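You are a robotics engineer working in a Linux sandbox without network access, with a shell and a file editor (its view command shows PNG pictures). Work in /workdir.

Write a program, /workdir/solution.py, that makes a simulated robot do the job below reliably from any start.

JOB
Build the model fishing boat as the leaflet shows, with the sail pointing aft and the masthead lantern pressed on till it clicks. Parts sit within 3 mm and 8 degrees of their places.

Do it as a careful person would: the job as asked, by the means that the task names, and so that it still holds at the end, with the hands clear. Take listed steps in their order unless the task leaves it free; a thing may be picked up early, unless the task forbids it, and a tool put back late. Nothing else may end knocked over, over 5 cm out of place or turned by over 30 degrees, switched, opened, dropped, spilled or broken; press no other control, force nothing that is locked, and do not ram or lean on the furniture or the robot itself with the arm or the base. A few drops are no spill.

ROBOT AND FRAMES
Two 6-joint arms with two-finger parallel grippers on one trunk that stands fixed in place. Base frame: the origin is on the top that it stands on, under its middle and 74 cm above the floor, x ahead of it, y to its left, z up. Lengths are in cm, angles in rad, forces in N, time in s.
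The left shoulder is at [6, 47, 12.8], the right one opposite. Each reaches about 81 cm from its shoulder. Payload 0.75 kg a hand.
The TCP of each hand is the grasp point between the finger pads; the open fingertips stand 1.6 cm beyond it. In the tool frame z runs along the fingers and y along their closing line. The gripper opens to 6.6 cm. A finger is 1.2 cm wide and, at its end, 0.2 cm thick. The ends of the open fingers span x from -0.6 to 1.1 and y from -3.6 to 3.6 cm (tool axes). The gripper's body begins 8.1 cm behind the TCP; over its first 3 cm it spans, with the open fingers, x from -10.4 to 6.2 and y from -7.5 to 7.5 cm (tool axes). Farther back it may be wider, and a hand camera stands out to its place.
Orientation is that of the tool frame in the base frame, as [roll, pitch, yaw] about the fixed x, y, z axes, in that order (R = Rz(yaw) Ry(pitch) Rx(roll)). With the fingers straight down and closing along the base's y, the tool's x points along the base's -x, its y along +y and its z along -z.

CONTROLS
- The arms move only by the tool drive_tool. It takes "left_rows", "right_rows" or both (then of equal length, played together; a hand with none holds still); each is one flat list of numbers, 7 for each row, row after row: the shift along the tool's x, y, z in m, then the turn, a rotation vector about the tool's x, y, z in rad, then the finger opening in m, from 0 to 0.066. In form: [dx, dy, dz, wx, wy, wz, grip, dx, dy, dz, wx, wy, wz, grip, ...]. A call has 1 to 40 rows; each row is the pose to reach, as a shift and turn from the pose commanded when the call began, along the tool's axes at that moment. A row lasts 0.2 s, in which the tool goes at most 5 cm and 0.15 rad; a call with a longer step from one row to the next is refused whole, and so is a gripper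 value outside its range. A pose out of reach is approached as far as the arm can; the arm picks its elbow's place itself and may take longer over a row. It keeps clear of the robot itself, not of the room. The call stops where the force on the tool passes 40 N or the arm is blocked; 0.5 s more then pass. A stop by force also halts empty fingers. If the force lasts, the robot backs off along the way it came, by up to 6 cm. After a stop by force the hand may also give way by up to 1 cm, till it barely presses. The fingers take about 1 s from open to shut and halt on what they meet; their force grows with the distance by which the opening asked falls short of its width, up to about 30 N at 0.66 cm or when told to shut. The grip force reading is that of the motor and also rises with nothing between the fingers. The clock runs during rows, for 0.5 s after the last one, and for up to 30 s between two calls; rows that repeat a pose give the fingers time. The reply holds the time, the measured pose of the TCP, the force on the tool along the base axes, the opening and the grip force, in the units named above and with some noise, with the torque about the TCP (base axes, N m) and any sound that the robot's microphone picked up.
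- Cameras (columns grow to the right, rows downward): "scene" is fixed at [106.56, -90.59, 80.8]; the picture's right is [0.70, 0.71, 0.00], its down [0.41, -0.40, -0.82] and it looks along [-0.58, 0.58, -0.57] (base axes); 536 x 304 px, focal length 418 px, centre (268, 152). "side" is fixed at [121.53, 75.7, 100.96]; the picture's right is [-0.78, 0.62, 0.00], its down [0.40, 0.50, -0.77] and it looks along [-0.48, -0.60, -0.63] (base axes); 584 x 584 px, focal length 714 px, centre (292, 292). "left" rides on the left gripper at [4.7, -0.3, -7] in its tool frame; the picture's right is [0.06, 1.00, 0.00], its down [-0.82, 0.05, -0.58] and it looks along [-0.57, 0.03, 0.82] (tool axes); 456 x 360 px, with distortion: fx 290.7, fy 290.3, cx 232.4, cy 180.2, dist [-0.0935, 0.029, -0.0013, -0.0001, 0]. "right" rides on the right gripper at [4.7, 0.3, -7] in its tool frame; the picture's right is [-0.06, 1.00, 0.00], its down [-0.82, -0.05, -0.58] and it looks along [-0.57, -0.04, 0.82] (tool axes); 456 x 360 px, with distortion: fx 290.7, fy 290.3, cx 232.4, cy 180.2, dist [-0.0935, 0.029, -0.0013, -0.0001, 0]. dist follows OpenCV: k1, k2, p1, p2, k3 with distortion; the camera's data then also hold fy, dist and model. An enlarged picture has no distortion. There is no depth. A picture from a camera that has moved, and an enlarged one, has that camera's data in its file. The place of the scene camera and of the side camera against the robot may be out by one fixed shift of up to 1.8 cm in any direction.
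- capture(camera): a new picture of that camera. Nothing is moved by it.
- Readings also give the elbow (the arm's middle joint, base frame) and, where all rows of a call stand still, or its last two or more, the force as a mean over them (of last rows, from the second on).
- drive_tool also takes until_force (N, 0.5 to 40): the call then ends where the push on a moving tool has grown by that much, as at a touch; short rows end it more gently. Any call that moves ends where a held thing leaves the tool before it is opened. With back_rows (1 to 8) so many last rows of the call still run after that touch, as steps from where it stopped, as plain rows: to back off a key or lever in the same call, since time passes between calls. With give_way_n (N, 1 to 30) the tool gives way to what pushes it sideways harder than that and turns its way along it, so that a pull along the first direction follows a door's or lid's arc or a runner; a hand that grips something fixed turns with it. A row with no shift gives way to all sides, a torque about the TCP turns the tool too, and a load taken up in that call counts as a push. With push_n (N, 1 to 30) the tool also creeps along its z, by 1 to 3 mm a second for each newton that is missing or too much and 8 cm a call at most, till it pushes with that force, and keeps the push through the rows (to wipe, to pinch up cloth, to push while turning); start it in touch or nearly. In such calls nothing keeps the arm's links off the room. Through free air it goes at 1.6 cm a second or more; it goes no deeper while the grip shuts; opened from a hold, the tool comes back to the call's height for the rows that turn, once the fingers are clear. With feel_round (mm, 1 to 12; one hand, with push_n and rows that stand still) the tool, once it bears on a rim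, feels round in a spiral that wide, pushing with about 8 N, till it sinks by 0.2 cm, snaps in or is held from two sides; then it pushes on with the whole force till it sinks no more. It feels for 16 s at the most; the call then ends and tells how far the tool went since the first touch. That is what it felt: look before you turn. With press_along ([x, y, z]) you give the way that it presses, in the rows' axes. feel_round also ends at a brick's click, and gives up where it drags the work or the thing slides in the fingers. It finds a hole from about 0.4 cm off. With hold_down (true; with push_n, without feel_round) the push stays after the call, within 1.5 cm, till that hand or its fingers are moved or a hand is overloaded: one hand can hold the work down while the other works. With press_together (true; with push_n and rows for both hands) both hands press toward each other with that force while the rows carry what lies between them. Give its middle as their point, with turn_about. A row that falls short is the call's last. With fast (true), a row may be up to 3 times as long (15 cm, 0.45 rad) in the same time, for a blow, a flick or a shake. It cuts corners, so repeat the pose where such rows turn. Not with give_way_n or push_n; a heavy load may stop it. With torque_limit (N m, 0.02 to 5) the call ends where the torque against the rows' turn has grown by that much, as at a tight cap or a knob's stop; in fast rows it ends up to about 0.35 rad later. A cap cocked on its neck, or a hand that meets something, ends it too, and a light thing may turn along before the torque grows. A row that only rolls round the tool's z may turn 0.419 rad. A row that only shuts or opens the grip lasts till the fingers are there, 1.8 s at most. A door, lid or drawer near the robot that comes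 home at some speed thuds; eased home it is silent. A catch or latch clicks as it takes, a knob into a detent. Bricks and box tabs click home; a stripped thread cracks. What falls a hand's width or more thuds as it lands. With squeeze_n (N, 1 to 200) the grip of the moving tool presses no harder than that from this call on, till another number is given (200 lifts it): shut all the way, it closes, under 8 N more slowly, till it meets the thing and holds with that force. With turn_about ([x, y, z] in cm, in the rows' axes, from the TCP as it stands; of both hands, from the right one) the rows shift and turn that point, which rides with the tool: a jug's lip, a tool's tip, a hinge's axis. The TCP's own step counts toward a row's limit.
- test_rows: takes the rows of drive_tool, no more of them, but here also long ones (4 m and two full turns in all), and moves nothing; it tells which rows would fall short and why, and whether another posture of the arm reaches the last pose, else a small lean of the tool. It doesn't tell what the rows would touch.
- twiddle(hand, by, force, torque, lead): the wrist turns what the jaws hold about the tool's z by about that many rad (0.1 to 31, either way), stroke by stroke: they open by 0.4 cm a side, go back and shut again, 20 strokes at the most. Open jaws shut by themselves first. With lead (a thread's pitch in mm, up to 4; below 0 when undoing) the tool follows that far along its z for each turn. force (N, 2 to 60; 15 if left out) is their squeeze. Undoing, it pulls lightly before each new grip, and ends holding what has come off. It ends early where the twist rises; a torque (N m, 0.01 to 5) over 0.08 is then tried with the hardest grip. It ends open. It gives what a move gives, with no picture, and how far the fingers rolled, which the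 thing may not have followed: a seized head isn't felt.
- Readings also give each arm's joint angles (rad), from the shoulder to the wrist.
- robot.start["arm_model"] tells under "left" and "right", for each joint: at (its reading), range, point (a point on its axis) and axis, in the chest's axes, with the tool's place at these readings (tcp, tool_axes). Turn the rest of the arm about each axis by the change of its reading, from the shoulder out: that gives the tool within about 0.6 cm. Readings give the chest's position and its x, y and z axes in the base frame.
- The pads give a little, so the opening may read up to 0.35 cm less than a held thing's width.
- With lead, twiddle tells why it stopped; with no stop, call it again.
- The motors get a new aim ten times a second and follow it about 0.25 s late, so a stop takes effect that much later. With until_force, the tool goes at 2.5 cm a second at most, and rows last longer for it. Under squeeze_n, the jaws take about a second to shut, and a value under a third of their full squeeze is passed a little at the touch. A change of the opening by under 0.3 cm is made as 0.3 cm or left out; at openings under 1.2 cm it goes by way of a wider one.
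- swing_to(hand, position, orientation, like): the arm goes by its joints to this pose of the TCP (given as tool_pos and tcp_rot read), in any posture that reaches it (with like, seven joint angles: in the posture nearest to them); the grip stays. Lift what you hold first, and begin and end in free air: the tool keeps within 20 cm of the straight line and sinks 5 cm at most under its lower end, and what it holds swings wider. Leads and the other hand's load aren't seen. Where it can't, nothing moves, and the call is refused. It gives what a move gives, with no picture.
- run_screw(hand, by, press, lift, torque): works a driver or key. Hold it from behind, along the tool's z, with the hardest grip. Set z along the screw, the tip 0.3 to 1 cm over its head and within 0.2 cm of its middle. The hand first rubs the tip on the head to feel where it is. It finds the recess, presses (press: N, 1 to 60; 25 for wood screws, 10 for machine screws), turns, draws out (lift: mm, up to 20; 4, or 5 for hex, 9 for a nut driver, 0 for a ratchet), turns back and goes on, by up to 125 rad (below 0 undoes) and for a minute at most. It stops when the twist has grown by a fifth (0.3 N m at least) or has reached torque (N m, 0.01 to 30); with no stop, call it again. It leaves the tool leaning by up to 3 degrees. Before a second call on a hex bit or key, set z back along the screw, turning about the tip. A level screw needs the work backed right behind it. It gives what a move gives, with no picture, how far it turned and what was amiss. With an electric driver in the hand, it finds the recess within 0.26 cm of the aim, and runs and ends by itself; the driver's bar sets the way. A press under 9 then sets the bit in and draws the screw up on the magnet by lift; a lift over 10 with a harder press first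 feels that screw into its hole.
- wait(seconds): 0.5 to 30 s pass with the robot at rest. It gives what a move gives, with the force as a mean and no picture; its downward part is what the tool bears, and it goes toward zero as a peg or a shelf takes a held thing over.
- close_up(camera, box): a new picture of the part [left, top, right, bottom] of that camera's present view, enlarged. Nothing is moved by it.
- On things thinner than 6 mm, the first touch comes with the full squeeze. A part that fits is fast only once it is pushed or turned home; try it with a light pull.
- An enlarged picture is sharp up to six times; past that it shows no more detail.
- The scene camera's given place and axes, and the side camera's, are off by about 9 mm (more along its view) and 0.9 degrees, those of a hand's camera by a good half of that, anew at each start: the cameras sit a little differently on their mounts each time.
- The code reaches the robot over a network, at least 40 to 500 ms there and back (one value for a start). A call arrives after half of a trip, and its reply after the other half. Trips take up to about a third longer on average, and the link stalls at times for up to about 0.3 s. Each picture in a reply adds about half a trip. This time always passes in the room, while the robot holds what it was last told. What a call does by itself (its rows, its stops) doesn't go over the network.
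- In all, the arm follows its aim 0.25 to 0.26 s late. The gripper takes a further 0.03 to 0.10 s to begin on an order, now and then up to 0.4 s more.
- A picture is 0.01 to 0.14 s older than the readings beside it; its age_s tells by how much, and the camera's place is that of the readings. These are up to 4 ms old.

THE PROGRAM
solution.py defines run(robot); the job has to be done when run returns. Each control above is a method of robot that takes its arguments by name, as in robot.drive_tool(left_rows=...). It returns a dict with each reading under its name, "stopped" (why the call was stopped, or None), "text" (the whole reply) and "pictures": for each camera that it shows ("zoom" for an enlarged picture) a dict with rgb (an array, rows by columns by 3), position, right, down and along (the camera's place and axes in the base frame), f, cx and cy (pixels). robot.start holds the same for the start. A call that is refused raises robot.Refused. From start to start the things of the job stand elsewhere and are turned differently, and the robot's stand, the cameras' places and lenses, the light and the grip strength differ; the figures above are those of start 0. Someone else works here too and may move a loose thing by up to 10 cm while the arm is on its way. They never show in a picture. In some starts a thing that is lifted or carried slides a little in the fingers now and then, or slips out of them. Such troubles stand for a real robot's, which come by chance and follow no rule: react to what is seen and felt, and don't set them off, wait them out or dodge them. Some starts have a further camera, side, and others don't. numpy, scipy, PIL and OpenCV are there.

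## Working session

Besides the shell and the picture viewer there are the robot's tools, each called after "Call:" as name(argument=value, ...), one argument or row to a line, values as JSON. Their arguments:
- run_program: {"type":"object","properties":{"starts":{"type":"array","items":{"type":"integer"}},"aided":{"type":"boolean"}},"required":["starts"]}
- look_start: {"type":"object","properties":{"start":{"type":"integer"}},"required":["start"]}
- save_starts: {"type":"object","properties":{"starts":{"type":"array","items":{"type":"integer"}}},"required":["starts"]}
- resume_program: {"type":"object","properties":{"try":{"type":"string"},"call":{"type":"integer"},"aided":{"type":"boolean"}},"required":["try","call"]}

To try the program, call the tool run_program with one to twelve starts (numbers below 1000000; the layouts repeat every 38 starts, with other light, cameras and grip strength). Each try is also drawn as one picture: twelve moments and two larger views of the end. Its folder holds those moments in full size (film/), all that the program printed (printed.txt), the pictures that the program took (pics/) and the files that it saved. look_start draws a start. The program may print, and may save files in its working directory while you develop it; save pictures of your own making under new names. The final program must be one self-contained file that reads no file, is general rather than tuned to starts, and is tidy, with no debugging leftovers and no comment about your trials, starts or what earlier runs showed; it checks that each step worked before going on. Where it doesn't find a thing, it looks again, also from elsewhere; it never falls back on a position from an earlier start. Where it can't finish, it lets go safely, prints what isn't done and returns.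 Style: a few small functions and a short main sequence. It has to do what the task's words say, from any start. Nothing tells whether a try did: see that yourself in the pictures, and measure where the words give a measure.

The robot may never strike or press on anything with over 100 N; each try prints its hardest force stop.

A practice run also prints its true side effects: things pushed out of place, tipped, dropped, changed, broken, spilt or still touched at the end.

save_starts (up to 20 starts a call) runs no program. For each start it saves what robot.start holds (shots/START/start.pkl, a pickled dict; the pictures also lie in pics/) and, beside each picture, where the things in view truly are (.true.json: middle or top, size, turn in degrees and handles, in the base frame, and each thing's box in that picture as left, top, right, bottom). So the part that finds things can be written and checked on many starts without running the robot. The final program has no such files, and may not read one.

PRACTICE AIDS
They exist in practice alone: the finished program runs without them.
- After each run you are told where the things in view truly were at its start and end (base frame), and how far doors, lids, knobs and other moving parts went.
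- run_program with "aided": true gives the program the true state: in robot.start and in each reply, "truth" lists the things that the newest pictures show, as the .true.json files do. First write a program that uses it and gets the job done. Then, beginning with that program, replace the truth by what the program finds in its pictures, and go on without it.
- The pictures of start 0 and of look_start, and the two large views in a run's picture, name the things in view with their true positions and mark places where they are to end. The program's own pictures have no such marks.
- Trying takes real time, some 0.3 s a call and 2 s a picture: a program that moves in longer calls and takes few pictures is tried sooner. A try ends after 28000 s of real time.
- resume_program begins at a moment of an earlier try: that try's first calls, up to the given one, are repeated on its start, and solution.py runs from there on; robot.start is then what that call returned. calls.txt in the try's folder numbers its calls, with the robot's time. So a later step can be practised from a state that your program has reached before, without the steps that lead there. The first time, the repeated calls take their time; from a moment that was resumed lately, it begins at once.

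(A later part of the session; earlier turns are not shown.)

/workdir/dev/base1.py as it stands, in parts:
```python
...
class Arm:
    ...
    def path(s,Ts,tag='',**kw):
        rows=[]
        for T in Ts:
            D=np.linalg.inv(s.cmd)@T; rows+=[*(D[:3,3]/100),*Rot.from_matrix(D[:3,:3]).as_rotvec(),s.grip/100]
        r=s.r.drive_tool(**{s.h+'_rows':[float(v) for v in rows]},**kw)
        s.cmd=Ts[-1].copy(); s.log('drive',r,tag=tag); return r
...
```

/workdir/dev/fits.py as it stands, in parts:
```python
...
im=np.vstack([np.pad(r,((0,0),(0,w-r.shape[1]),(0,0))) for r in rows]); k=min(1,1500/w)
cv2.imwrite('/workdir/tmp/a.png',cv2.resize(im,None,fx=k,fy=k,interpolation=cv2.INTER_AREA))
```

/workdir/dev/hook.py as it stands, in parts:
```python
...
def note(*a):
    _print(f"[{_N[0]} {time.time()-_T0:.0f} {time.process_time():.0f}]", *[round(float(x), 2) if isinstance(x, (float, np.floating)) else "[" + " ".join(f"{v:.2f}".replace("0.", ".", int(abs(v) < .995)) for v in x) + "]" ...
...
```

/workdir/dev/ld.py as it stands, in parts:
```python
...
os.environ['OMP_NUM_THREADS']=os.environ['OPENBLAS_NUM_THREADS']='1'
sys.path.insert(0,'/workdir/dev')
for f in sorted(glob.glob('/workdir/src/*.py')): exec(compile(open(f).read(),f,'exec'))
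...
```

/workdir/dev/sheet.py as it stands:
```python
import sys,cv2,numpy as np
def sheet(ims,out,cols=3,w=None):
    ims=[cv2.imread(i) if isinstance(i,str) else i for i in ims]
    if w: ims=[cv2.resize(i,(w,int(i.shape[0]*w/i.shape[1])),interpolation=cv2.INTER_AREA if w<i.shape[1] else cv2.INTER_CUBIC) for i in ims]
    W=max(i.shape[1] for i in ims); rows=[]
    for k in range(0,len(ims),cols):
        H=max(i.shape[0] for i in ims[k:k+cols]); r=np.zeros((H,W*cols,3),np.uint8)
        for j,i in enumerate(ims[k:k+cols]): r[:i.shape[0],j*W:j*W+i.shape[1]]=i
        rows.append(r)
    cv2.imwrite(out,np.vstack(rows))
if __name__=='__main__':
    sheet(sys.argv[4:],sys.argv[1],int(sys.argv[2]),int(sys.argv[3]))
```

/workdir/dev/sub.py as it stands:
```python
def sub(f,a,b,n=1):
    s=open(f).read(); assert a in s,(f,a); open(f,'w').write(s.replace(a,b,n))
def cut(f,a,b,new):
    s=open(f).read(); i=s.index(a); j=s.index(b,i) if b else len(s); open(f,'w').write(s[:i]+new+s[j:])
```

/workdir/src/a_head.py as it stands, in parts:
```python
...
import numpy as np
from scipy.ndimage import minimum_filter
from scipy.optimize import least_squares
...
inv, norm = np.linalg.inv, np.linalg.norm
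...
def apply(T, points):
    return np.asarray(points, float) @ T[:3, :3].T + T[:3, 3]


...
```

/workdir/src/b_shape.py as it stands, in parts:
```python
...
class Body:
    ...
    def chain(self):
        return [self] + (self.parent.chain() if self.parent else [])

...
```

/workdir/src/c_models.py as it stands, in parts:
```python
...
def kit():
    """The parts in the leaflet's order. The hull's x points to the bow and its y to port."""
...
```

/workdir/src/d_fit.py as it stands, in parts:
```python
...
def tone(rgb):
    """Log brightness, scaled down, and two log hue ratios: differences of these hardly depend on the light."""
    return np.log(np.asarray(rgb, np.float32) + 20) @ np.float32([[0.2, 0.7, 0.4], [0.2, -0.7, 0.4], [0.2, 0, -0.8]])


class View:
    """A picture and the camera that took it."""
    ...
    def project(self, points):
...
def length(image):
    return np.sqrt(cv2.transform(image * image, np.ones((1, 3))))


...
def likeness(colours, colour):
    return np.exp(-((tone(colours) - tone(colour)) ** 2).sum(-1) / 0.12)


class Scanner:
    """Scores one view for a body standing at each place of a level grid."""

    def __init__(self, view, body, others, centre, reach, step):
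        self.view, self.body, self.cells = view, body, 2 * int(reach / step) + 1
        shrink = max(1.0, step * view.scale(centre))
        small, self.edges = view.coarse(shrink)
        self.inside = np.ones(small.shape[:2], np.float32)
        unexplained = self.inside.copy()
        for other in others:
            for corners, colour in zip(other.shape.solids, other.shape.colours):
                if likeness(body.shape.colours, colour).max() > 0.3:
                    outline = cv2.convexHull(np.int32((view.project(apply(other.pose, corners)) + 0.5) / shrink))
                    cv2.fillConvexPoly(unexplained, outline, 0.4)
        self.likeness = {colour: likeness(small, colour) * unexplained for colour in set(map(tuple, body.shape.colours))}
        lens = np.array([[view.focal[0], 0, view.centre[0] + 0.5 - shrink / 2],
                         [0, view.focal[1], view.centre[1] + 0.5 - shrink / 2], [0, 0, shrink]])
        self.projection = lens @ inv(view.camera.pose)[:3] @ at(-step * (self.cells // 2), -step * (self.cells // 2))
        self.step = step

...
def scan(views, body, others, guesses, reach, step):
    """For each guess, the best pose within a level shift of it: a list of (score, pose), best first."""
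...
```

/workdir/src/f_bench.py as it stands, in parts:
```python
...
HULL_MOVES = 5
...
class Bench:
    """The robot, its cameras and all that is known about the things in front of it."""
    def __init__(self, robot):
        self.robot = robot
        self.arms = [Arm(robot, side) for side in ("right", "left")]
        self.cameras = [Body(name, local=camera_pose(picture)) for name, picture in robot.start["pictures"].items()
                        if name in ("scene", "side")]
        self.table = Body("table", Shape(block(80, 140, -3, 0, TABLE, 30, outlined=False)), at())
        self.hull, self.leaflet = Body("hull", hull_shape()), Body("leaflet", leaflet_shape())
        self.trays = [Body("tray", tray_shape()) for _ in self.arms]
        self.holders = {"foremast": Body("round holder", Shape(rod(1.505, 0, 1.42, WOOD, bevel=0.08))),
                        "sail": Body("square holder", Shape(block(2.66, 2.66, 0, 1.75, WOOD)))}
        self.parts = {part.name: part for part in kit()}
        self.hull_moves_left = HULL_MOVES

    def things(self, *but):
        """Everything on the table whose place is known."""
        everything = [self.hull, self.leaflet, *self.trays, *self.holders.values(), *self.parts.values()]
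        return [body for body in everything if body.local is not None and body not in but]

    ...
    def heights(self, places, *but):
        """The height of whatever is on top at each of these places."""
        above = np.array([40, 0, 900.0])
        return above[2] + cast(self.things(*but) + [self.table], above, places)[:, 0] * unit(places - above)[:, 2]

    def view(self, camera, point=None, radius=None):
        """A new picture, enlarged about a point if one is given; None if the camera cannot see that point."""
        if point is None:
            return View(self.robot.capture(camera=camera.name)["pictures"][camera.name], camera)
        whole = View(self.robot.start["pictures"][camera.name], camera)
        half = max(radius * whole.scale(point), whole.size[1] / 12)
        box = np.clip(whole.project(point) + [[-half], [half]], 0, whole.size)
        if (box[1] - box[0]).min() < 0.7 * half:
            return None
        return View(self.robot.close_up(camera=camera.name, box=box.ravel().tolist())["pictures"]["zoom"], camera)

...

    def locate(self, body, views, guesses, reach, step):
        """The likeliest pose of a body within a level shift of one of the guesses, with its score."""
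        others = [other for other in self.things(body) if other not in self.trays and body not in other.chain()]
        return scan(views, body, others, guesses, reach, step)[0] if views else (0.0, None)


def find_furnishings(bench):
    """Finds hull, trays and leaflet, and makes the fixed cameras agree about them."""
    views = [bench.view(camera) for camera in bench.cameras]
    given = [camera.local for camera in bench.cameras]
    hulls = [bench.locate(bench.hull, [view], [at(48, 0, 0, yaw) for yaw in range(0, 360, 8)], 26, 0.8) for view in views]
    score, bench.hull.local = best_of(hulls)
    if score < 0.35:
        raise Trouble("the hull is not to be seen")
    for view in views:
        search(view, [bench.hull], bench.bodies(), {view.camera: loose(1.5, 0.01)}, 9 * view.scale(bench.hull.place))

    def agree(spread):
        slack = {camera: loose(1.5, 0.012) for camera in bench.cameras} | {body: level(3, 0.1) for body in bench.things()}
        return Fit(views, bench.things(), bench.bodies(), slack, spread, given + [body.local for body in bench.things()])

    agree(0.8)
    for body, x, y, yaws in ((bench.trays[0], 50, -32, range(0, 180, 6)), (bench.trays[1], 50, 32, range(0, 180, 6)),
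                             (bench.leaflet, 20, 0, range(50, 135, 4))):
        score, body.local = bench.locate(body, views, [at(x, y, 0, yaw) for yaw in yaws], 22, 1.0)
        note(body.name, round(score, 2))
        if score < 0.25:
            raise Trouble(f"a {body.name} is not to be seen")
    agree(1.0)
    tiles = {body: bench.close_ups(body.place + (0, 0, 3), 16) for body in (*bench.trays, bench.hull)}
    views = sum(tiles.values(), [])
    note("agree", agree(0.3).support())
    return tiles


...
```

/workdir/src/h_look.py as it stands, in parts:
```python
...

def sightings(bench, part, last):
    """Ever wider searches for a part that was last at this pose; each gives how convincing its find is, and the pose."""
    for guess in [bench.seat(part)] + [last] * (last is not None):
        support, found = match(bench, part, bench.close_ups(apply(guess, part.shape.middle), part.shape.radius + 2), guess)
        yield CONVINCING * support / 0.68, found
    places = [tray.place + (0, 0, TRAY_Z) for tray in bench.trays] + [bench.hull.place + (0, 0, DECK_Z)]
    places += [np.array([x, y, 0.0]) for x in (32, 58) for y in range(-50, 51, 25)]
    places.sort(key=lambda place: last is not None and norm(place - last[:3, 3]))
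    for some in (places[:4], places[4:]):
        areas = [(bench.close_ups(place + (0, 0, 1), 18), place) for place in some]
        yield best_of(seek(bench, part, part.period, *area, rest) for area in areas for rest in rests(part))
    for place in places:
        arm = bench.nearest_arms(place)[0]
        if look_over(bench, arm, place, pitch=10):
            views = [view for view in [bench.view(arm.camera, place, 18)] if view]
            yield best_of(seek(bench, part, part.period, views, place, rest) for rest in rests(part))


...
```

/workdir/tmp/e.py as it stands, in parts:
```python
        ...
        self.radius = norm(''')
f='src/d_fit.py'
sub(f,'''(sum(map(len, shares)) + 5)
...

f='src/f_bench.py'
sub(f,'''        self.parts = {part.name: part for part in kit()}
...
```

Call:
run_program(
  starts=[6,9,14,17,20,25],
  aided=true,
)

```text
start 6: the program ran to its end; ended at 698 s after 438 calls; force stops 0; side effects: none; picture: runs/026_start6/film.png
truly, at the start (base frame, cm): model boat hull middle [51.6, -6.3, 6.2], turned 165.0 degrees; cabin block middle [43.0, -33.2, 1.7], turned 89.0 degrees; wheelhouse block middle [43.2, -24.2, 1.9], turned 89.0 degrees; wheelhouse roof middle [51.5, -33.3, 1.7], turned 89.0 degrees; boat funnel middle [51.2, -24.3, 3.1], turned 89.0 degrees; red side lantern middle [59.5, -35.4, 1.4], turned 89.0 degrees; green side lantern middle [59.6, -29.9, 1.4], turned 89.0 degrees; model lifebuoy middle [59.7, -23.9, 1.0], turned 89.0 degrees; foremast middle [43.7, 29.4, 6.5], turned 87.0 degrees; mizzen sail middle [44.1, 37.9, 6.0], turned 87.0 degrees; hatch cover middle [52.2, 29.4, 1.4], turned 87.0 degrees; model capstan middle [52.7, 38.9, 1.8], turned 87.0 degrees; lookout barrel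 middle [60.7, 29.0, 1.2], turned 87.0 degrees; masthead lantern middle [61.2, 38.5, 1.6], turned 87.0 degrees; boat leaflet middle [20.9, -7.0, 13.3], turned 86.0 degrees; teal parts tray middle [51.1, -29.3, 0.6], turned 89.0 degrees
truly, at the end (base frame, cm): model boat hull middle [40.1, 5.2, 6.2], turned 77.0 degrees; cabin block middle [44.3, -36.0, 2.1], turned -91.0 degrees; wheelhouse block middle [44.8, -17.7, 2.2], turned 82.0 degrees; wheelhouse roof middle [51.5, -33.3, 1.7], turned 89.0 degrees; boat funnel middle [48.6, -8.8, 1.2], turned 11.0 degrees; red side lantern middle [55.7, -17.9, 0.9], turned 100.0 degrees; green side lantern middle [59.2, -28.1, 1.4], turned 92.0 degrees; model lifebuoy middle [51.1, -7.4, 0.5], turned 110.0 degrees; foremast middle [39.0, 15.4, 6.8], turned 129.0 degrees; mizzen sail middle [44.2, 32.8, 1.7], turned -106.0 degrees; hatch cover middle [51.7, 28.9, 1.4], turned 84.0 degrees; model capstan middle [42.2, 20.2, 1.3], turned 160.0 degrees; lookout barrel middle [52.0, 17.5, 0.7], turned 157.0 degrees; masthead lantern middle [58.4, 29.2, 1.6], turned 85.0 degrees; teal parts tray middle [52.4, 34.0, 1.2], turned 87.0 degrees; teal parts tray middle [51.1, -29.3, 0.6], turned 89.0 degrees

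start 9: the program ran to its end; ended at 782 s after 401 calls; force stops 0; side effects: none; picture: runs/026_start9/film.png
truly, at the start (base frame, cm): model boat hull middle [49.1, -12.1, 6.2], turned 17.0 degrees; cabin block middle [47.5, -41.0, 1.7], turned 89.0 degrees; wheelhouse block middle [47.7, -32.0, 1.9], turned 89.0 degrees; wheelhouse roof middle [56.0, -41.2, 1.7], turned 89.0 degrees; boat funnel middle [55.7, -32.2, 3.1], turned 89.0 degrees; red side lantern middle [63.9, -43.4, 1.4], turned 89.0 degrees; green side lantern middle [64.1, -37.9, 1.4], turned 89.0 degrees; model lifebuoy middle [64.2, -31.9, 1.0], turned 89.0 degrees; foremast middle [46.3, 22.7, 6.5], turned 89.0 degrees; mizzen sail middle [46.5, 31.3, 6.0], turned 89.0 degrees; hatch cover middle [54.8, 23.1, 1.4], turned 89.0 degrees; model capstan middle [55.0, 32.6, 1.8], turned 89.0 degrees; lookout barrel middle [63.3, 23.0, 1.2], turned 89.0 degrees; masthead lantern middle [63.5, 32.5, 1.6], turned 89.0 degrees; boat leaflet middle [19.7, -10.0, 13.3], turned 86.0 degrees; teal parts tray middle [54.9, 27.6, 1.2], turned 89.0 degrees
truly, at the end (base frame, cm):

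start 14: the program ran to its end; ended at 699 s after 425 calls; force stops 0; side effects: none; picture: runs/026_start14/film.png
truly, at the start (base frame, cm): model boat hull middle [48.7, -9.6, 6.2], turned 168.0 degrees; cabin block middle [44.0, -35.9, 1.7], turned 80.0 degrees; wheelhouse block middle [45.5, -27.1, 1.9], turned 80.0 degrees; wheelhouse roof middle [52.4, -37.4, 1.7], turned 80.0 degrees; boat funnel middle [53.4, -28.4, 3.1], turned 80.0 degrees; red side lantern middle [60.0, -40.7, 1.4], turned 80.0 degrees; green side lantern middle [60.9, -35.3, 1.4], turned 80.0 degrees; model lifebuoy middle [61.9, -29.3, 1.0], turned 80.0 degrees; foremast middle [46.1, 23.3, 6.5], turned 85.0 degrees; mizzen sail middle [46.9, 31.8, 6.0], turned 85.0 degrees; hatch cover middle [54.6, 23.0, 1.4], turned 85.0 degrees; model capstan middle [55.5, 32.5, 1.8], turned 85.0 degrees; lookout barrel middle [63.1, 22.3, 1.2], turned 85.0 degrees; masthead lantern middle [64.0, 31.7, 1.6], turned 85.0 degrees; boat leaflet middle [19.0, -3.8, 13.3], turned 91.0 degrees; teal parts tray middle [55.0, 27.5, 1.2], turned 85.0 degrees
truly, at the end (base frame, cm): model boat hull middle [39.1, 3.5, 6.2], turned 81.0 degrees; cabin block middle [45.2, -33.6, 1.7], turned 79.0 degrees; wheelhouse block middle [48.1, -28.8, 1.9], turned 78.0 degrees; wheelhouse roof middle [67.6, -19.5, 1.2], turned 102.0 degrees; boat funnel middle [53.1, -6.2, 1.2], turned -155.0 degrees; red side lantern middle [46.2, -4.7, 0.7], turned -176.0 degrees; green side lantern middle [52.3, -19.3, 0.7], turned 74.0 degrees; model lifebuoy middle [50.9, -11.9, 0.5], turned 104.0 degrees; foremast middle [40.1, 7.7, 7.6], turned -42.0 degrees; mizzen sail middle [47.2, 31.1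, 7.0], turned 85.0 degrees; hatch cover middle [50.2, 12.5, 0.9], turned 97.0 degrees; model capstan middle [53.9, 28.5, 1.8], turned 86.0 degrees; lookout barrel middle [60.4, 19.6, 1.2], turned 75.0 degrees; masthead lantern middle [53.1, 17.9, 2.3], turned 82.0 degrees; teal parts tray middle [55.0, 27.5, 1.2], turned 85.0 degrees; boat leaflet middle [19.0, -3.8, 13.3], turned 91.0 degrees

start 17: the program ran to its end; ended at 732 s after 437 calls; force stops 0; side effects: none; picture: runs/026_start17/film.png
truly, at the start (base frame, cm): model boat hull middle [51.3, 2.8, 6.2], turned -9.0 degrees; cabin block middle [46.9, -27.7, 1.7], turned 84.0 degrees; wheelhouse block middle [47.8, -18.7, 1.9], turned 84.0 degrees; wheelhouse roof middle [55.4, -28.5, 1.7], turned 84.0 degrees; boat funnel middle [55.7, -19.5, 3.1], turned 84.0 degrees; red side lantern middle [63.1, -31.3, 1.4], turned 84.0 degrees; green side lantern middle [63.7, -25.8, 1.4], turned 84.0 degrees; model lifebuoy middle [64.2, -19.8, 1.0], turned 84.0 degrees; foremast middle [43.5, 31.0, 6.5], turned 90.0 degrees; mizzen sail middle [43.5, 39.5, 6.0], turned 90.0 degrees; hatch cover middle [52.0, 31.5, 1.4], turned 90.0 degrees; model capstan middle [52.0, 41.0, 1.8], turned 90.0 degrees; lookout barrel middle [60.5, 31.5, 1.2], turned 90.0 degrees; masthead lantern middle [60.5, 41.0, 1.6], turned 90.0 degrees; boat leaflet middle [18.9, 3.7, 13.3], turned 96.0 degrees; teal parts tray middle [52.0, 36.0, 1.2], turned 90.0 degrees
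truly, at the end (base frame, cm): model boat hull middle [37.6, 7.4, 6.2], turned 87.0 degrees; cabin block middle [47.7, -22.9, 3.3], turned 86.0 degrees; wheelhouse block middle [47.7, -18.7, 1.9], turned 86.0 degrees; wheelhouse roof middle [53.9, -13.9, 2.3], turned 43.0 degrees; boat funnel middle [55.2, -21.8, 1.7], turned 14.0 degrees; red side lantern middle [59.7, -21.0, 1.4], turned 102.0 degrees; green side lantern middle [61.1, -2.5, 0.7], turned -48.0 degrees; model lifebuoy middle [58.6, -9.2, 0.5], turned 172.0 degrees; foremast middle [41.3, 20.6, 6.0], turned 53.0 degrees; mizzen sail middle [43.3, 39.5, 6.0], turned 90.0 degrees; hatch cover middle [44.3, 17.8, 1.1], turned 87.0 degrees; model capstan middle [46.9, 28.1, 1.7], turned 131.0 degrees; lookout barrel middle [57.2, 26.2, 1.9], turned 82.0 degrees; masthead lantern middle [62.7, 31.2, 1.3], turned 74.0 degrees; teal parts tray middle [51.8, 36.0, 1.2], turned 90.0 degrees; teal parts tray middle [55.3, -24.5, 0.6], turned 84.0 degrees

start 20: the program ran to its end; ended at 897 s after 432 calls; force stops 0; side effects: none; picture: runs/026_start20/film.png
truly, at the start (base frame, cm): model boat hull middle [49.0, -6.8, 6.2], turned 170.0 degrees; cabin block middle [47.0, -32.3, 1.7], turned 90.0 degrees; wheelhouse block middle [47.0, -23.3, 1.9], turned 90.0 degrees; wheelhouse roof middle [55.5, -32.3, 1.7], turned 90.0 degrees; boat funnel middle [55.0, -23.3, 3.1], turned 90.0 degrees; red side lantern middle [63.5, -34.2, 1.4], turned 90.0 degrees; green side lantern middle [63.5, -28.7, 1.4], turned 90.0 degrees; model lifebuoy middle [63.5, -22.7, 1.0], turned 90.0 degrees; foremast middle [43.8, 28.3, 6.5], turned 86.0 degrees; mizzen sail middle [44.4, 36.8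, 6.0], turned 86.0 degrees; hatch cover middle [52.3, 28.2, 1.4], turned 86.0 degrees; model capstan middle [53.0, 37.7, 1.8], turned 86.0 degrees; lookout barrel middle [60.8, 27.6, 1.2], turned 86.0 degrees; masthead lantern middle [61.5, 37.0, 1.6], turned 86.0 degrees; boat leaflet middle [20.4, 3.6, 13.3], turned 88.0 degrees; teal parts tray middle [52.7, 32.7, 1.2], turned 86.0 degrees
truly, at the end (base frame, cm): model boat hull middle [41.0, 4.3, 6.2], turned 74.0 degrees; cabin block middle [49.9, -23.6, 3.0], turned 84.0 degrees; wheelhouse block middle [45.9, -23.1, 1.9], turned 84.0 degrees; wheelhouse roof middle [55.5, -32.2, 1.7], turned 90.0 degrees; boat funnel middle [50.9, -11.8, 1.2], turned -180.0 degrees; red side lantern middle [61.6, -26.4, 1.4], turned 99.0 degrees; green side lantern middle [60.6, -19.7, 1.4], turned 153.0 degrees; model lifebuoy middle [62.5, -21.1, 1.0], turned 96.0 degrees; foremast middle [37.7, 17.6, 0.6], turned 139.0 degrees; mizzen sail middle [48.1, 28.3, 1.2], turned -176.0 degrees; hatch cover middle [49.5, 19.2, 0.9], turned 75.0 degrees; model capstan middle [52.3, 32.8, 1.8], turned 71.0 degrees; lookout barrel middle [55.6, 4.2, 0.7], turned 133.0 degrees; masthead lantern middle [56.1, 24.5, 1.6], turned 77.0 degrees; teal parts tray middle [52.6, 32.8, 1.2], turned 86.0 degrees; boat leaflet middle [20.4, 3.6, 13.3], turned 88.0 degrees

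start 25: the program ran to its end; ended at 706 s after 403 calls; force stops 1, the hardest at 40 N; side effects: boat mast on the floor; picture: runs/026_start25/film.png
truly, at the start (base frame, cm): model boat hull middle [49.0, -5.0, 6.2], turned 90.0 degrees; cabin block middle [44.6, -38.2, 1.7], turned 88.0 degrees; wheelhouse block middle [44.9, -29.2, 1.9], turned 88.0 degrees; wheelhouse roof middle [53.1, -38.5, 1.7], turned 88.0 degrees; boat funnel middle [52.9, -29.5, 3.1], turned 88.0 degrees; red side lantern middle [61.0, -40.8, 1.4], turned 88.0 degrees; green side lantern middle [61.2, -35.3, 1.4], turned 88.0 degrees; model lifebuoy middle [61.5, -29.3, 1.0], turned 88.0 degrees; foremast middle [44.6, 21.9, 6.5], turned 89.0 degrees; mizzen sail middle [44.8, 30.4, 6.0], turned 89.0 degrees; hatch cover middle [53.1, 22.3, 1.4], turned 89.0 degrees; model capstan middle [53.3, 31.8, 1.8], turned 89.0 degrees; lookout barrel middle [61.6, 22.1, 1.2], turned 89.0 degrees; masthead lantern middle [61.8, 31.6, 1.6], turned 89.0 degrees; boat leaflet middle [18.7, -8.8, 13.3], turned 93.0 degrees; teal parts tray middle [53.2, 26.8, 1.2], turned 89.0 degrees
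truly, at the end (base frame, cm):
```

```bash
cd /workdir; for s in 6 9 14 17 20 25; do echo == $s; grep -E "DROP|TROUBLE" runs/026_start$s/notes.txt | sed -E 's/^\[([0-9]+) [0-9]+ [0-9]+\] */\1 /' | cut -c1-120; done
```

```text
== 6
95 DROP cabin [46.38 -27.03 8.94] ([44.6, -35.9, 2.1], 173, [0.5, 3.6])
122 DROP wheelhouse [45.76 -15.53 8.20] ([44.8, -17.7, 2.2], 19, [0.0, 4.3])
137 TROUBLE roof the hull is not seen where it should be
148 DROP roof [52.54 -33.22 .50] ([51.5, -33.3, 1.7], 0, [0.5, 2.8])
178 DROP red lantern [53.43 -11.32 10.17] ([55.7, -17.9, 0.9], 0, [0.0, 1.8])
206 DROP green lantern [59.11 -22.52 5.65] ([59.2, -28.1, 1.4], 0, [0.5, 2.3])
237 DROP lifebuoy [43.94 -3.01 14.05] ([48.6, -8.0, 0.5], 0, [0.0, 1.0])
264 DROP funnel [43.98 -8.93 10.41] ([48.6, -8.8, 1.2], 90, [-0.5, 2.9])
293 DROP sail [46.20 38.99 6.99] ([43.9, 31.3, 2.1], 114, [-2.8, 7.1])
322 DROP hatch cover [50.96 22.31 8.37] ([51.7, 28.9, 1.4], 0, [0.5, 2.3])
349 DROP capstan [44.43 17.16 9.03] ([42.2, 20.2, 1.3], 180, [0.0, 2.6])
376 DROP foremast [44.27 15.99 11.24] ([39.0, 15.4, 6.8], 90, [5.9, 7.7])
403 DROP barrel [45.05 13.23 18.66] ([52.0, 17.5, 0.7], 0, [0.0, 1.4])
433 DROP masthead lantern [55.65 23.52 11.89] ([58.4, 29.2, 1.6], 0, [0.5, 2.6])
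== 9
44 TROUBLE the fingers did not get the hull
104 DROP cabin [47.62 -32.67 9.00] ([47.3, -43.3, 2.1], 173, [0.5, 3.6])
132 DROP wheelhouse [45.74 -18.10 9.60] ([47.6, -32.4, 2.5], 90, [0.5, 4.5])
163 DROP roof [51.67 -23.46 10.99] ([55.8, -26.9, 2.3], 19, [0.0, 4.6])
190 DROP red lantern [51.29 -13.50 10.56] ([51.3, -5.4, 0.7], 90, [-0.2, 1.5])
217 DROP green lantern [57.91 -22.00 8.00] ([61.7, -28.9, 1.2], 89, [0.3, 2.1])
243 DROP lifebuoy [43.87 -7.79 13.43] None
266 DROP funnel [37.44 -8.80 11.85] None
289 DROP sail [45.29 33.38 11.06] None
312 DROP hatch cover [44.05 8.98 13.47] None
334 DROP capstan [43.43 14.47 15.42] None
356 DROP foremast [40.53 9.13 10.32] None
379 DROP barrel [53.59 14.75 11.80] None
401 DROP masthead lantern [52.28 17.29 13.03] None
== 14
90 DROP cabin [45.00 -28.30 6.17] ([45.2, -33.6, 1.7], 0, [0.5, 2.9])
99 TROUBLE wheelhouse the wheelhouse is not seen where it should be
110 DROP wheelhouse [44.64 -25.15 .50] ([48.1, -28.8, 1.9], 0, [0.5, 3.3])
138 DROP roof [49.52 -18.41 11.26] ([67.6, -19.5, 1.2], 0, [0.0, 2.3])
167 DROP red lantern [50.90 -11.63 10.39] ([46.2, -4.7, 0.7], 90, [-0.2, 1.5])
196 DROP green lantern [53.77 -13.52 9.11] ([52.3, -19.3, 0.7], 90, [-0.2, 1.5])
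224 DROP lifebuoy [45.25 -5.58 12.78] ([50.9, -11.9, 0.5], 0, [0.0, 1.0])
251 DROP funnel [40.58 -7.76 11.26] ([53.1, -6.2, 1.2], 90, [-0.4, 2.9])
279 DROP sail [47.67 33.03 11.04] ([47.2, 31.1, 7.0], 10, [1.0, 13.0])
306 DROP hatch cover [43.18 10.72 13.99] ([50.2, 12.5, 0.9], 0, [0.0, 1.8])
333 DROP capstan [50.64 25.03 11.53] ([53.9, 28.5, 1.8], 0, [0.5, 3.1])
360 DROP foremast [39.87 12.67 11.80] ([40.1, 7.7, 7.6], 82, [5.9, 9.2])
390 DROP barrel [56.16 18.11 10.05] ([60.4, 19.6, 1.2], 0, [0.5, 1.9])
420 DROP masthead lantern [48.19 16.22 15.98] ([53.1, 17.9, 2.3], 0, [1.2, 3.3])
== 17
94 DROP cabin [45.29 -15.53 8.89] ([47.8, -22.7, 3.4], 42, [0.5, 6.3])
105 TROUBLE wheelhouse the wheelhouse is not seen where it should be
116 DROP wheelhouse [45.81 -19.29 .50] ([47.8, -18.7, 1.9], 0, [0.5, 3.3])
145 DROP roof [47.56 -11.90 11.84] ([53.9, -13.9, 2.3], 16, [0.0, 4.6])
172 DROP red lantern [54.52 -15.03 7.93] ([59.7, -21.0, 1.4], 0, [0.5, 2.3])
203 DROP green lantern [50.35 -6.31 10.29] ([61.1, -2.5, 0.7], 90, [-0.3, 1.7])
232 DROP lifebuoy [49.09 -6.11 10.40] ([55.9, -10.4, 1.4], 48, [-0.3, 3.1])
260 DROP funnel [47.41 -12.04 7.23] ([55.2, -21.8, 1.7], 90, [0.1, 3.3])
290 DROP sail [41.82 40.84 10.39] ([43.3, 39.5, 6.0], 2, [0.3, 11.7])
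318 DROP hatch cover [39.30 12.45 10.79] ([44.3, 17.8, 1.1], 8, [-0.1, 2.3])
345 DROP capstan [41.89 23.37 9.95] ([55.9, 30.4, 1.7], 90, [0.1, 3.3])
372 DROP foremast [37.16 15.98 11.59] ([41.3, 20.6, 6.0], 0, [0.0, 12.0])
403 DROP barrel [51.85 21.69 11.11] ([57.2, 26.2, 1.9], 0, [1.2, 2.6])
432 DROP masthead lantern [51.62 25.46 11.68] ([62.7, 31.2, 1.3], 90, [0.2, 2.4])
== 20
91 DROP cabin [48.51 -17.50 9.08] ([48.5, -23.4, 4.5], 0, [3.3, 5.7])
100 TROUBLE wheelhouse the wheelhouse is not seen where it should be
111 DROP wheelhouse [47.21 -21.48 .50] ([45.9, -23.1, 1.9], 0, [0.5, 3.3])
122 TROUBLE roof the hull is not seen where it should be
133 DROP roof [55.75 -30.44 .50] ([55.5, -32.2, 1.7], 0, [0.5, 2.8])
161 DROP red lantern [58.74 -17.06 7.95] ([61.6, -26.4, 1.4], 0, [0.5, 2.3])
190 DROP green lantern [52.91 -6.35 10.81] ([61.0, -19.8, 1.4], 0, [0.5, 2.3])
221 DROP lifebuoy [57.68 -12.23 7.63] ([62.5, -21.1, 1.0], 0, [0.5, 1.5])
254 DROP funnel [46.17 -9.63 9.21] ([50.9, -11.8, 1.2], 90, [-0.2, 2.6])
283 DROP sail [47.33 35.91 8.26] ([48.2, 28.3, 1.2], 86, [-0.2, 2.6])
314 DROP hatch cover [46.89 15.48 10.06] ([49.5, 19.3, 0.9], 0, [0.0, 1.8])
343 DROP capstan [51.14 29.49 7.35] ([52.3, 32.8, 1.8], 0, [0.5, 3.1])
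371 DROP foremast [44.14 17.76 9.31] ([37.7, 17.6, 0.6], 90, [-0.1, 1.3])
398 DROP barrel [46.91 15.02 17.57] ([55.6, 4.2, 0.7], 0, [0.0, 1.4])
427 DROP masthead lantern [52.75 21.05 14.29] ([56.1, 24.5, 1.6], 0, [0.5, 2.6])
== 25
72 DROP cabin [46.26 -26.25 7.71] ([48.9, -32.5, 3.0], 38, [0.5, 5.5])
91 TROUBLE wheelhouse stopped in row 3 (right hand): the force on the tool passed its limit at 40 N (the readings are fr
102 DROP wheelhouse [43.37 -26.83 .50] ([44.9, -29.1, 1.9], 0, [0.5, 3.3])
130 DROP roof [51.88 -30.88 8.29] ([53.9, -37.7, 2.8], 27, [0.5, 5.0])
158 DROP red lantern [57.89 -29.04 5.98] ([61.0, -38.6, 1.4], 0, [0.5, 2.3])
187 DROP green lantern [49.03 -7.81 11.71] ([46.0, -7.0, 0.7], 90, [-0.2, 1.5])
216 DROP lifebuoy [45.27 -6.64 12.92] ([49.7, -11.3, 0.5], 0, [0.0, 1.0])
243 DROP funnel [38.91 -7.72 11.86] ([44.9, -14.8, 2.6], 0, [0.0, 5.2])
272 DROP sail [45.06 32.64 11.98] ([49.5, 22.4, 2.2], 117, [-2.9, 7.3])
301 DROP hatch cover [45.60 11.72 10.30] ([48.8, 14.5, 1.5], 158, [0.0, 3.0])
330 DROP capstan [49.16 23.45 8.05] ([60.0, 30.1, 1.7], 90, [0.0, 3.4])
357 DROP foremast [42.93 13.46 9.59] None
379 DROP barrel [54.25 17.61 10.08] None
403 DROP masthead lantern [56.97 24.44 9.27] None
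```

```bash
cd /workdir && cat > dev/drops.py <<'E'
from ld import *
def load(s,name): return pickle.load(open(f'/workdir/runs/026_start{s}/drop_{name.replace(" ","_")}.pkl','rb'))
def img(p,h=330):
    im=cv2.imdecode(p['rgb'],1)[:,:,::-1]; im=cv2.resize(im,(int(im.shape[1]*h/im.shape[0]),h),interpolation=cv2.INTER_CUBIC)
    w=im.shape[1]; return np.ascontiguousarray(im[:,max(0,(w-h)//2):][:,:h]) if w>=h else np.pad(im,((0,0),(0,h-w),(0,0)))
if __name__=='__main__':
    ims=[]
    for a in sys.argv[1:]:
        s,n=a.split(':'); D=load(s,n); ps=(D['tight']+D.get('hand',[])[-1:]+D['tight'])[:3]; ims.append(np.vstack([img(p) for p in ps]))
    cv2.imwrite('/workdir/tmp/a.png',np.hstack(ims))
E
python dev/drops.py 6:cabin 9:cabin 14:cabin 25:cabin 17:cabin
```

```text
(no output)
```

View /workdir/tmp/a.png

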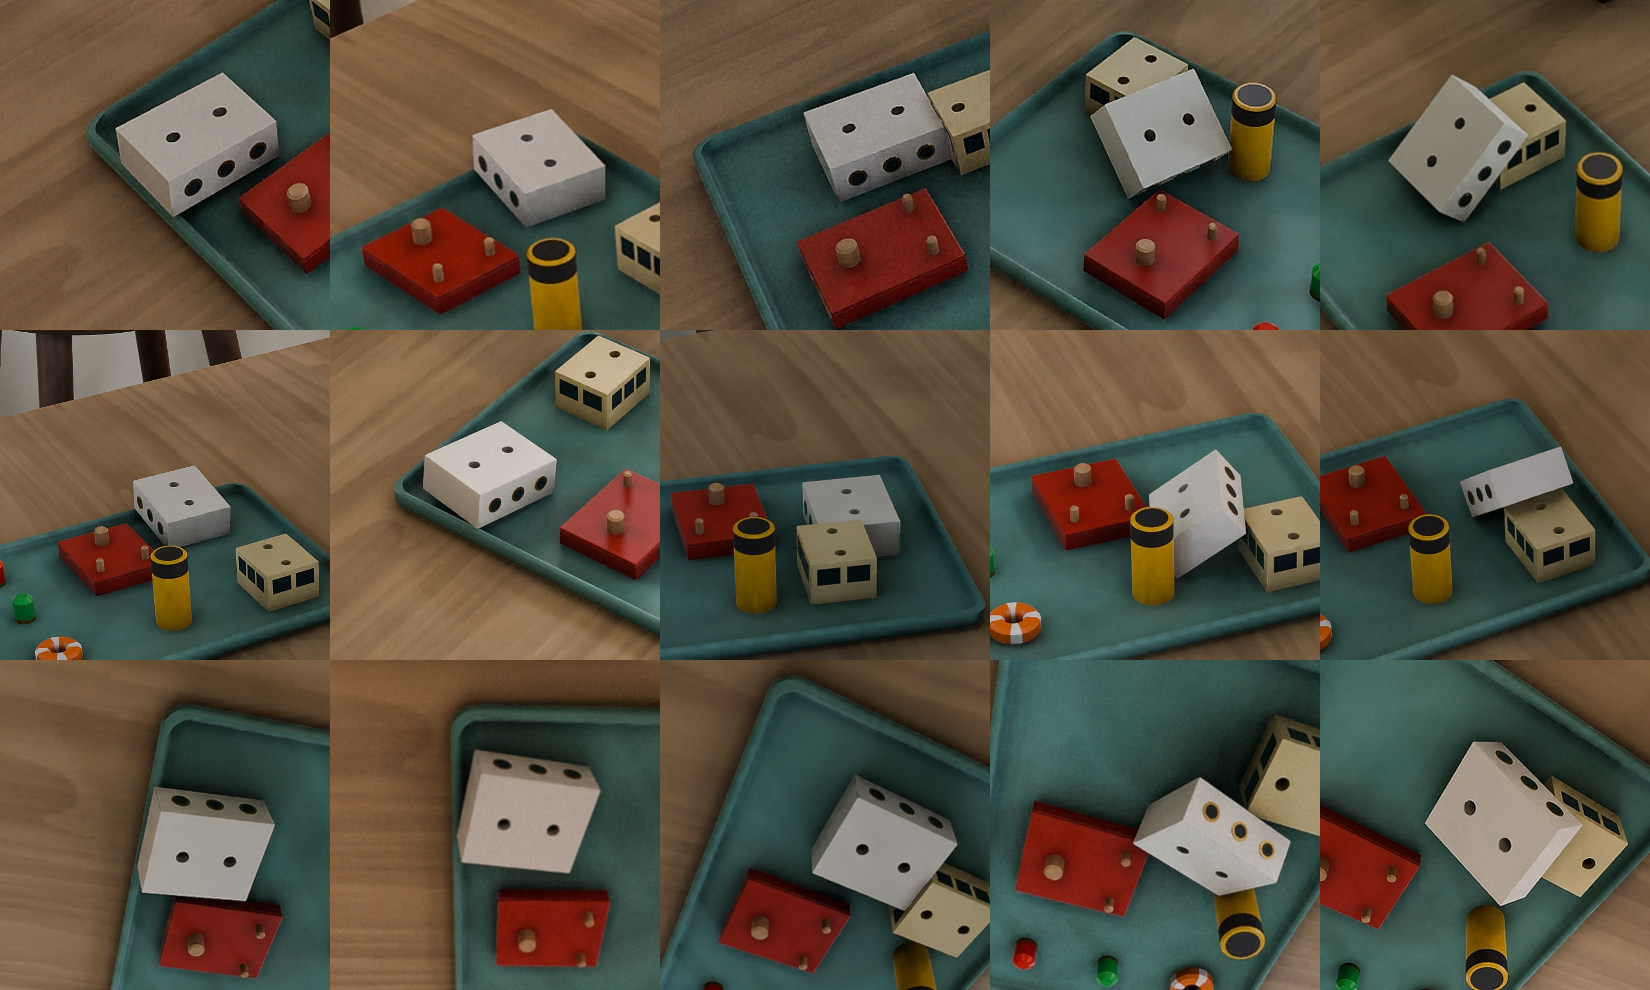

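```bash
cd /workdir && python - <<'E'
import sys; sys.path.insert(0,'/workdir/dev')
from sub import *
f='src/d_fit.py'
sub(f,'''        unexplained = self.inside.copy()
        for other in others:
            for corners, colour in zip(other.shape.solids, other.shape.colours):
                if likeness(body.shape.colours, colour).max() > 0.3:
                    outline = cv2.convexHull(np.int32((view.project(apply(other.pose, corners)) + 0.5) / shrink))
                    cv2.fillConvexPoly(unexplained, outline, 0.4)
        self.likeness = {colour: likeness(small, colour) * unexplained for colour in set(map(tuple, body.shape.colours))}
''','''        self.likeness = resemblance(view, small, body, others)
''')
sub(f,'''class Scanner:''','''def resemblance(view, image, body, others):
    """For each colour of a body, how much each pixel of the view's image has it without other things to account for it."""
    unexplained = np.ones(image.shape[:2], np.float32)
    for other in others:
        for corners, colour in zip(other.shape.solids, other.shape.colours):
            if likeness(body.shape.colours, colour).max() > 0.3:
                outline = (view.project(apply(other.pose, corners)) + 0.5) * len(image) / view.size[1]
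                cv2.fillConvexPoly(unexplained, cv2.convexHull(np.int32(outline)), 0.4)
    return {colour: likeness(image, colour) * unexplained for colour in set(map(tuple, body.shape.colours))}


class Scanner:''')
f='src/f_bench.py'
sub(f,'''        self.hull_moves_left = HULL_MOVES

''','''        self.hull_moves_left = HULL_MOVES
        self.earlier = [View(robot.start["pictures"][camera.name], camera) for camera in self.cameras]

''')
sub(f,'''    def view(self, camera''','''    def relief(self, step, *but):
        """A grid of points that lie on top of whatever is on the table."""
        grid = np.stack(np.meshgrid(np.arange(14, 69.5, step), np.arange(-66, 66.5, step), 0.0, indexing="ij"), -1)[:, :, 0]
        grid[..., 2] = [self.heights(row, *but) for row in grid]
        return grid

    def view(self, camera''')
cut(f,'    def locate(self','\n\ndef find_furnishings','''    def others(self, body):
        return [other for other in self.things(body) if other not in self.trays and body not in other.chain()]

    def locate(self, body, views, guesses, reach, step):
        """The likeliest pose of a body within a level shift of one of the guesses, with its score."""
        return scan(views, body, self.others(body), guesses, reach, step)[0] if views else (0.0, None)
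''')
sub('src/a_head.py','from scipy.ndimage import minimum_filter','from scipy.ndimage import maximum_filter, minimum_filter')
sub('src/h_look.py','def sightings(','''def suspects(bench, part):
    """Places where the fixed cameras show something new in the colours of a part, the likeliest first."""
    grid, evidence = bench.relief(0.5, part), 0
    for before in bench.earlier:
        now = bench.view(before.camera)
        change = length(cv2.GaussianBlur(tone(now.rgb) - tone(before.rgb), (0, 0), 0.8))
        changed = np.clip((change - 2 * np.median(change)) / 0.08, 0, 1)
        pixels = np.float32(now.project(grid + (0, 0, min(part.shape.radius / 2, 1.3))))
        for colour, alike in resemblance(now, now.rgb, part, bench.others(part)).items():
            evidence += cv2.remap(changed * alike, pixels, None, cv2.INTER_LINEAR) / (1 + np.sum(changed * alike) / 300)
    evidence = cv2.GaussianBlur(evidence * (grid[..., 2] < 14), (0, 0), 0.7 * part.shape.radius + 0.5)
    peaks = evidence == maximum_filter(evidence, int(3 * part.shape.radius) + 7)
    note("suspects", np.sort(evidence[peaks])[::-1][:4])
    return grid[peaks][np.argsort(-evidence[peaks])[:4]]


def sightings(''')
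E
cat >> dev/drops.py <<'E'
import ld
L=[]; ld.note=lambda *a:L.append(a)
def dec(p): return dict(p,rgb=cv2.imdecode(p['rgb'],1))
class Fake:
    Refused=ValueError
    def __init__(s,start,D): s.start,s.D=start,D
    def capture(s,camera): return dict(pictures={camera:dec(next(p for p in s.D['whole'] if p['camera']==camera))})
def ALL(b): return [b.hull, b.leaflet, *b.trays, *b.holders.values(), *b.parts.values(), *b.cameras, *(x for a in b.arms for x in (a.hand, a.camera)), None]
def setstate(b,st):
    A=ALL(b)
    for x,(l,k) in zip(A,st): x.local,x.parent=l,A[k]
def case(s,name):
    D=load(s,name); b=Bench(Fake(pickle.load(open(f'/workdir/runs/026_start{s}/start.pkl','rb')),D)); setstate(b,D['state'])
    cams={c.name:c for c in b.cameras+[a.camera for a in b.arms]}
    for k in ('ref','tight','hand'): D[k]=[View(dec(p),cams[p['camera']]) for p in D.get(k,[])]
    b.earlier=D['ref']; return b,b.parts[name],D
CASES=[(s,p.name) for p in kit() for s in (6,9,14,17,20,25) if load(s,p.name)['truth']]
E
cat > dev/t40.py <<'E'
from drops import *
last=None
for s,n in CASES:
    b,p,D=case(s,n)
    if len(sys.argv)>1: b.earlier=b.earlier[:1]
    t=time.time(); S=suspects(b,p); d=norm((S-D['truth']['centre'])[:,:2],axis=1); k=np.argmax(d<3.5) if (d<3.5).any() else -1
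    if n!=last: print('\n%-16s'%n,end=''); last=n
    print(f' | {s}: #{k} {d[k]:.1f} z{S[k,2]-D["truth"]["foot_top_z"][0]:.1f} {L[-1][1][k]:.2f}/{L[-1][1][int(k==0)]:.2f}',end='')
print(time.time()-t)
E
python dev/t40.py
```

```text
cabin            | 6: #0 1.4 z-0.0 0.24/0.01 | 9: #-1 94.8 z-0.5 0.01/0.41 | 14: #0 3.2 z-0.0 0.23/0.01 | 17: #-1 20.0 z-0.5 0.01/0.24 | 20: #0 2.1 z-0.0 0.14/0.01 | 25: #0 2.4 z-0.0 0.15/0.02
wheelhouse       | 6: #0 0.3 z-0.0 0.17/0.15 | 9: #0 1.2 z-0.0 0.25/0.20 | 14: #0 2.2 z-0.0 0.24/0.02 | 17: #-1 25.5 z5.7 0.01/0.16 | 20: #0 1.6 z-0.0 0.15/0.03 | 25: #0 2.3 z-0.0 0.10/0.02
roof             | 6: #0 2.4 z-0.0 0.14/0.11 | 9: #0 0.8 z1.0 0.49/0.07 | 14: #0 2.4 z-0.0 0.36/0.11 | 17: #0 2.2 z1.1 0.30/0.02 | 20: #0 2.7 z-0.0 0.27/0.11 | 25: #0 2.9 z-0.0 0.45/0.02
red lantern      | 6: #0 0.8 z-0.0 0.41/0.24 | 9: #1 1.4 z0.2 0.52/0.77 | 14: #1 1.8 z0.2 0.33/0.44 | 17: #1 2.3 z-0.0 0.22/0.53 | 20: #2 1.9 z-0.0 0.27/0.49 | 25: #2 2.6 z-0.0 0.18/0.68
green lantern    | 6: #0 0.8 z-0.0 0.53/0.06 | 9: #1 1.5 z0.2 0.25/0.31 | 14: #0 2.0 z0.2 0.36/0.15 | 17: #1 2.2 z0.3 0.17/0.22 | 20: #0 1.8 z-0.0 0.42/0.16 | 25: #2 2.5 z0.2 0.19/0.34
lifebuoy         | 6: #0 2.0 z-0.0 0.22/0.11 | 14: #1 1.4 z-0.0 0.17/0.20 | 17: #0 2.4 z0.3 0.24/0.14 | 20: #1 2.2 z-0.0 0.17/0.24 | 25: #1 1.9 z-0.0 0.16/0.26
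funnel           | 6: #0 1.6 z0.5 0.52/0.05 | 14: #0 0.7 z0.4 0.45/0.03 | 17: #0 2.2 z0.4 0.45/0.02 | 20: #0 0.7 z0.2 0.33/0.02 | 25: #0 2.7 z-0.0 0.61/0.02
sail             | 6: #1 1.3 z3.3 0.11/0.14 | 14: #-1 59.1 z-0.5 0.06/0.19 | 17: #-1 21.2 z-0.3 0.02/0.14 | 20: #0 1.2 z0.7 0.15/0.13 | 25: #2 1.9 z3.4 0.06/0.20
hatch cover      | 6: #1 1.6 z-0.0 0.09/0.11 | 14: #-1 41.6 z0.5 0.07/0.09 | 17: #2 0.9 z0.1 0.09/0.11 | 20: #-1 44.4 z0.5 0.06/0.11 | 25: #1 2.0 z-0.0 0.09/0.10
capstan          | 6: #-1 56.2 z0.5 0.04/0.06 | 14: #0 1.6 z-0.0 0.05/0.04 | 17: #0 1.5 z0.4 0.06/0.05 | 20: #0 1.7 z-0.0 0.05/0.04 | 25: #0 2.6 z0.5 0.04/0.04
foremast         | 6: #2 2.5 z0.3 0.04/0.07 | 14: #-1 40.7 z-5.9 0.05/0.06 | 17: #-1 21.5 z0.5 0.02/0.06 | 20: #-1 48.6 z0.1 0.03/0.06
barrel           | 6: #-1 42.2 z0.5 0.12/0.13 | 14: #1 2.1 z-0.0 0.13/0.13 | 17: #-1 53.7 z-0.7 0.12/0.14 | 20: #-1 17.6 z-0.0 0.12/0.14
masthead lantern | 6: #2 1.1 z-0.0 0.15/0.45 | 14: #3 3.5 z-0.7 0.09/0.48 | 17: #3 1.4 z0.3 0.10/0.38 | 20: #2 1.5 z-0.0 0.12/0.430.1028597354888916
```

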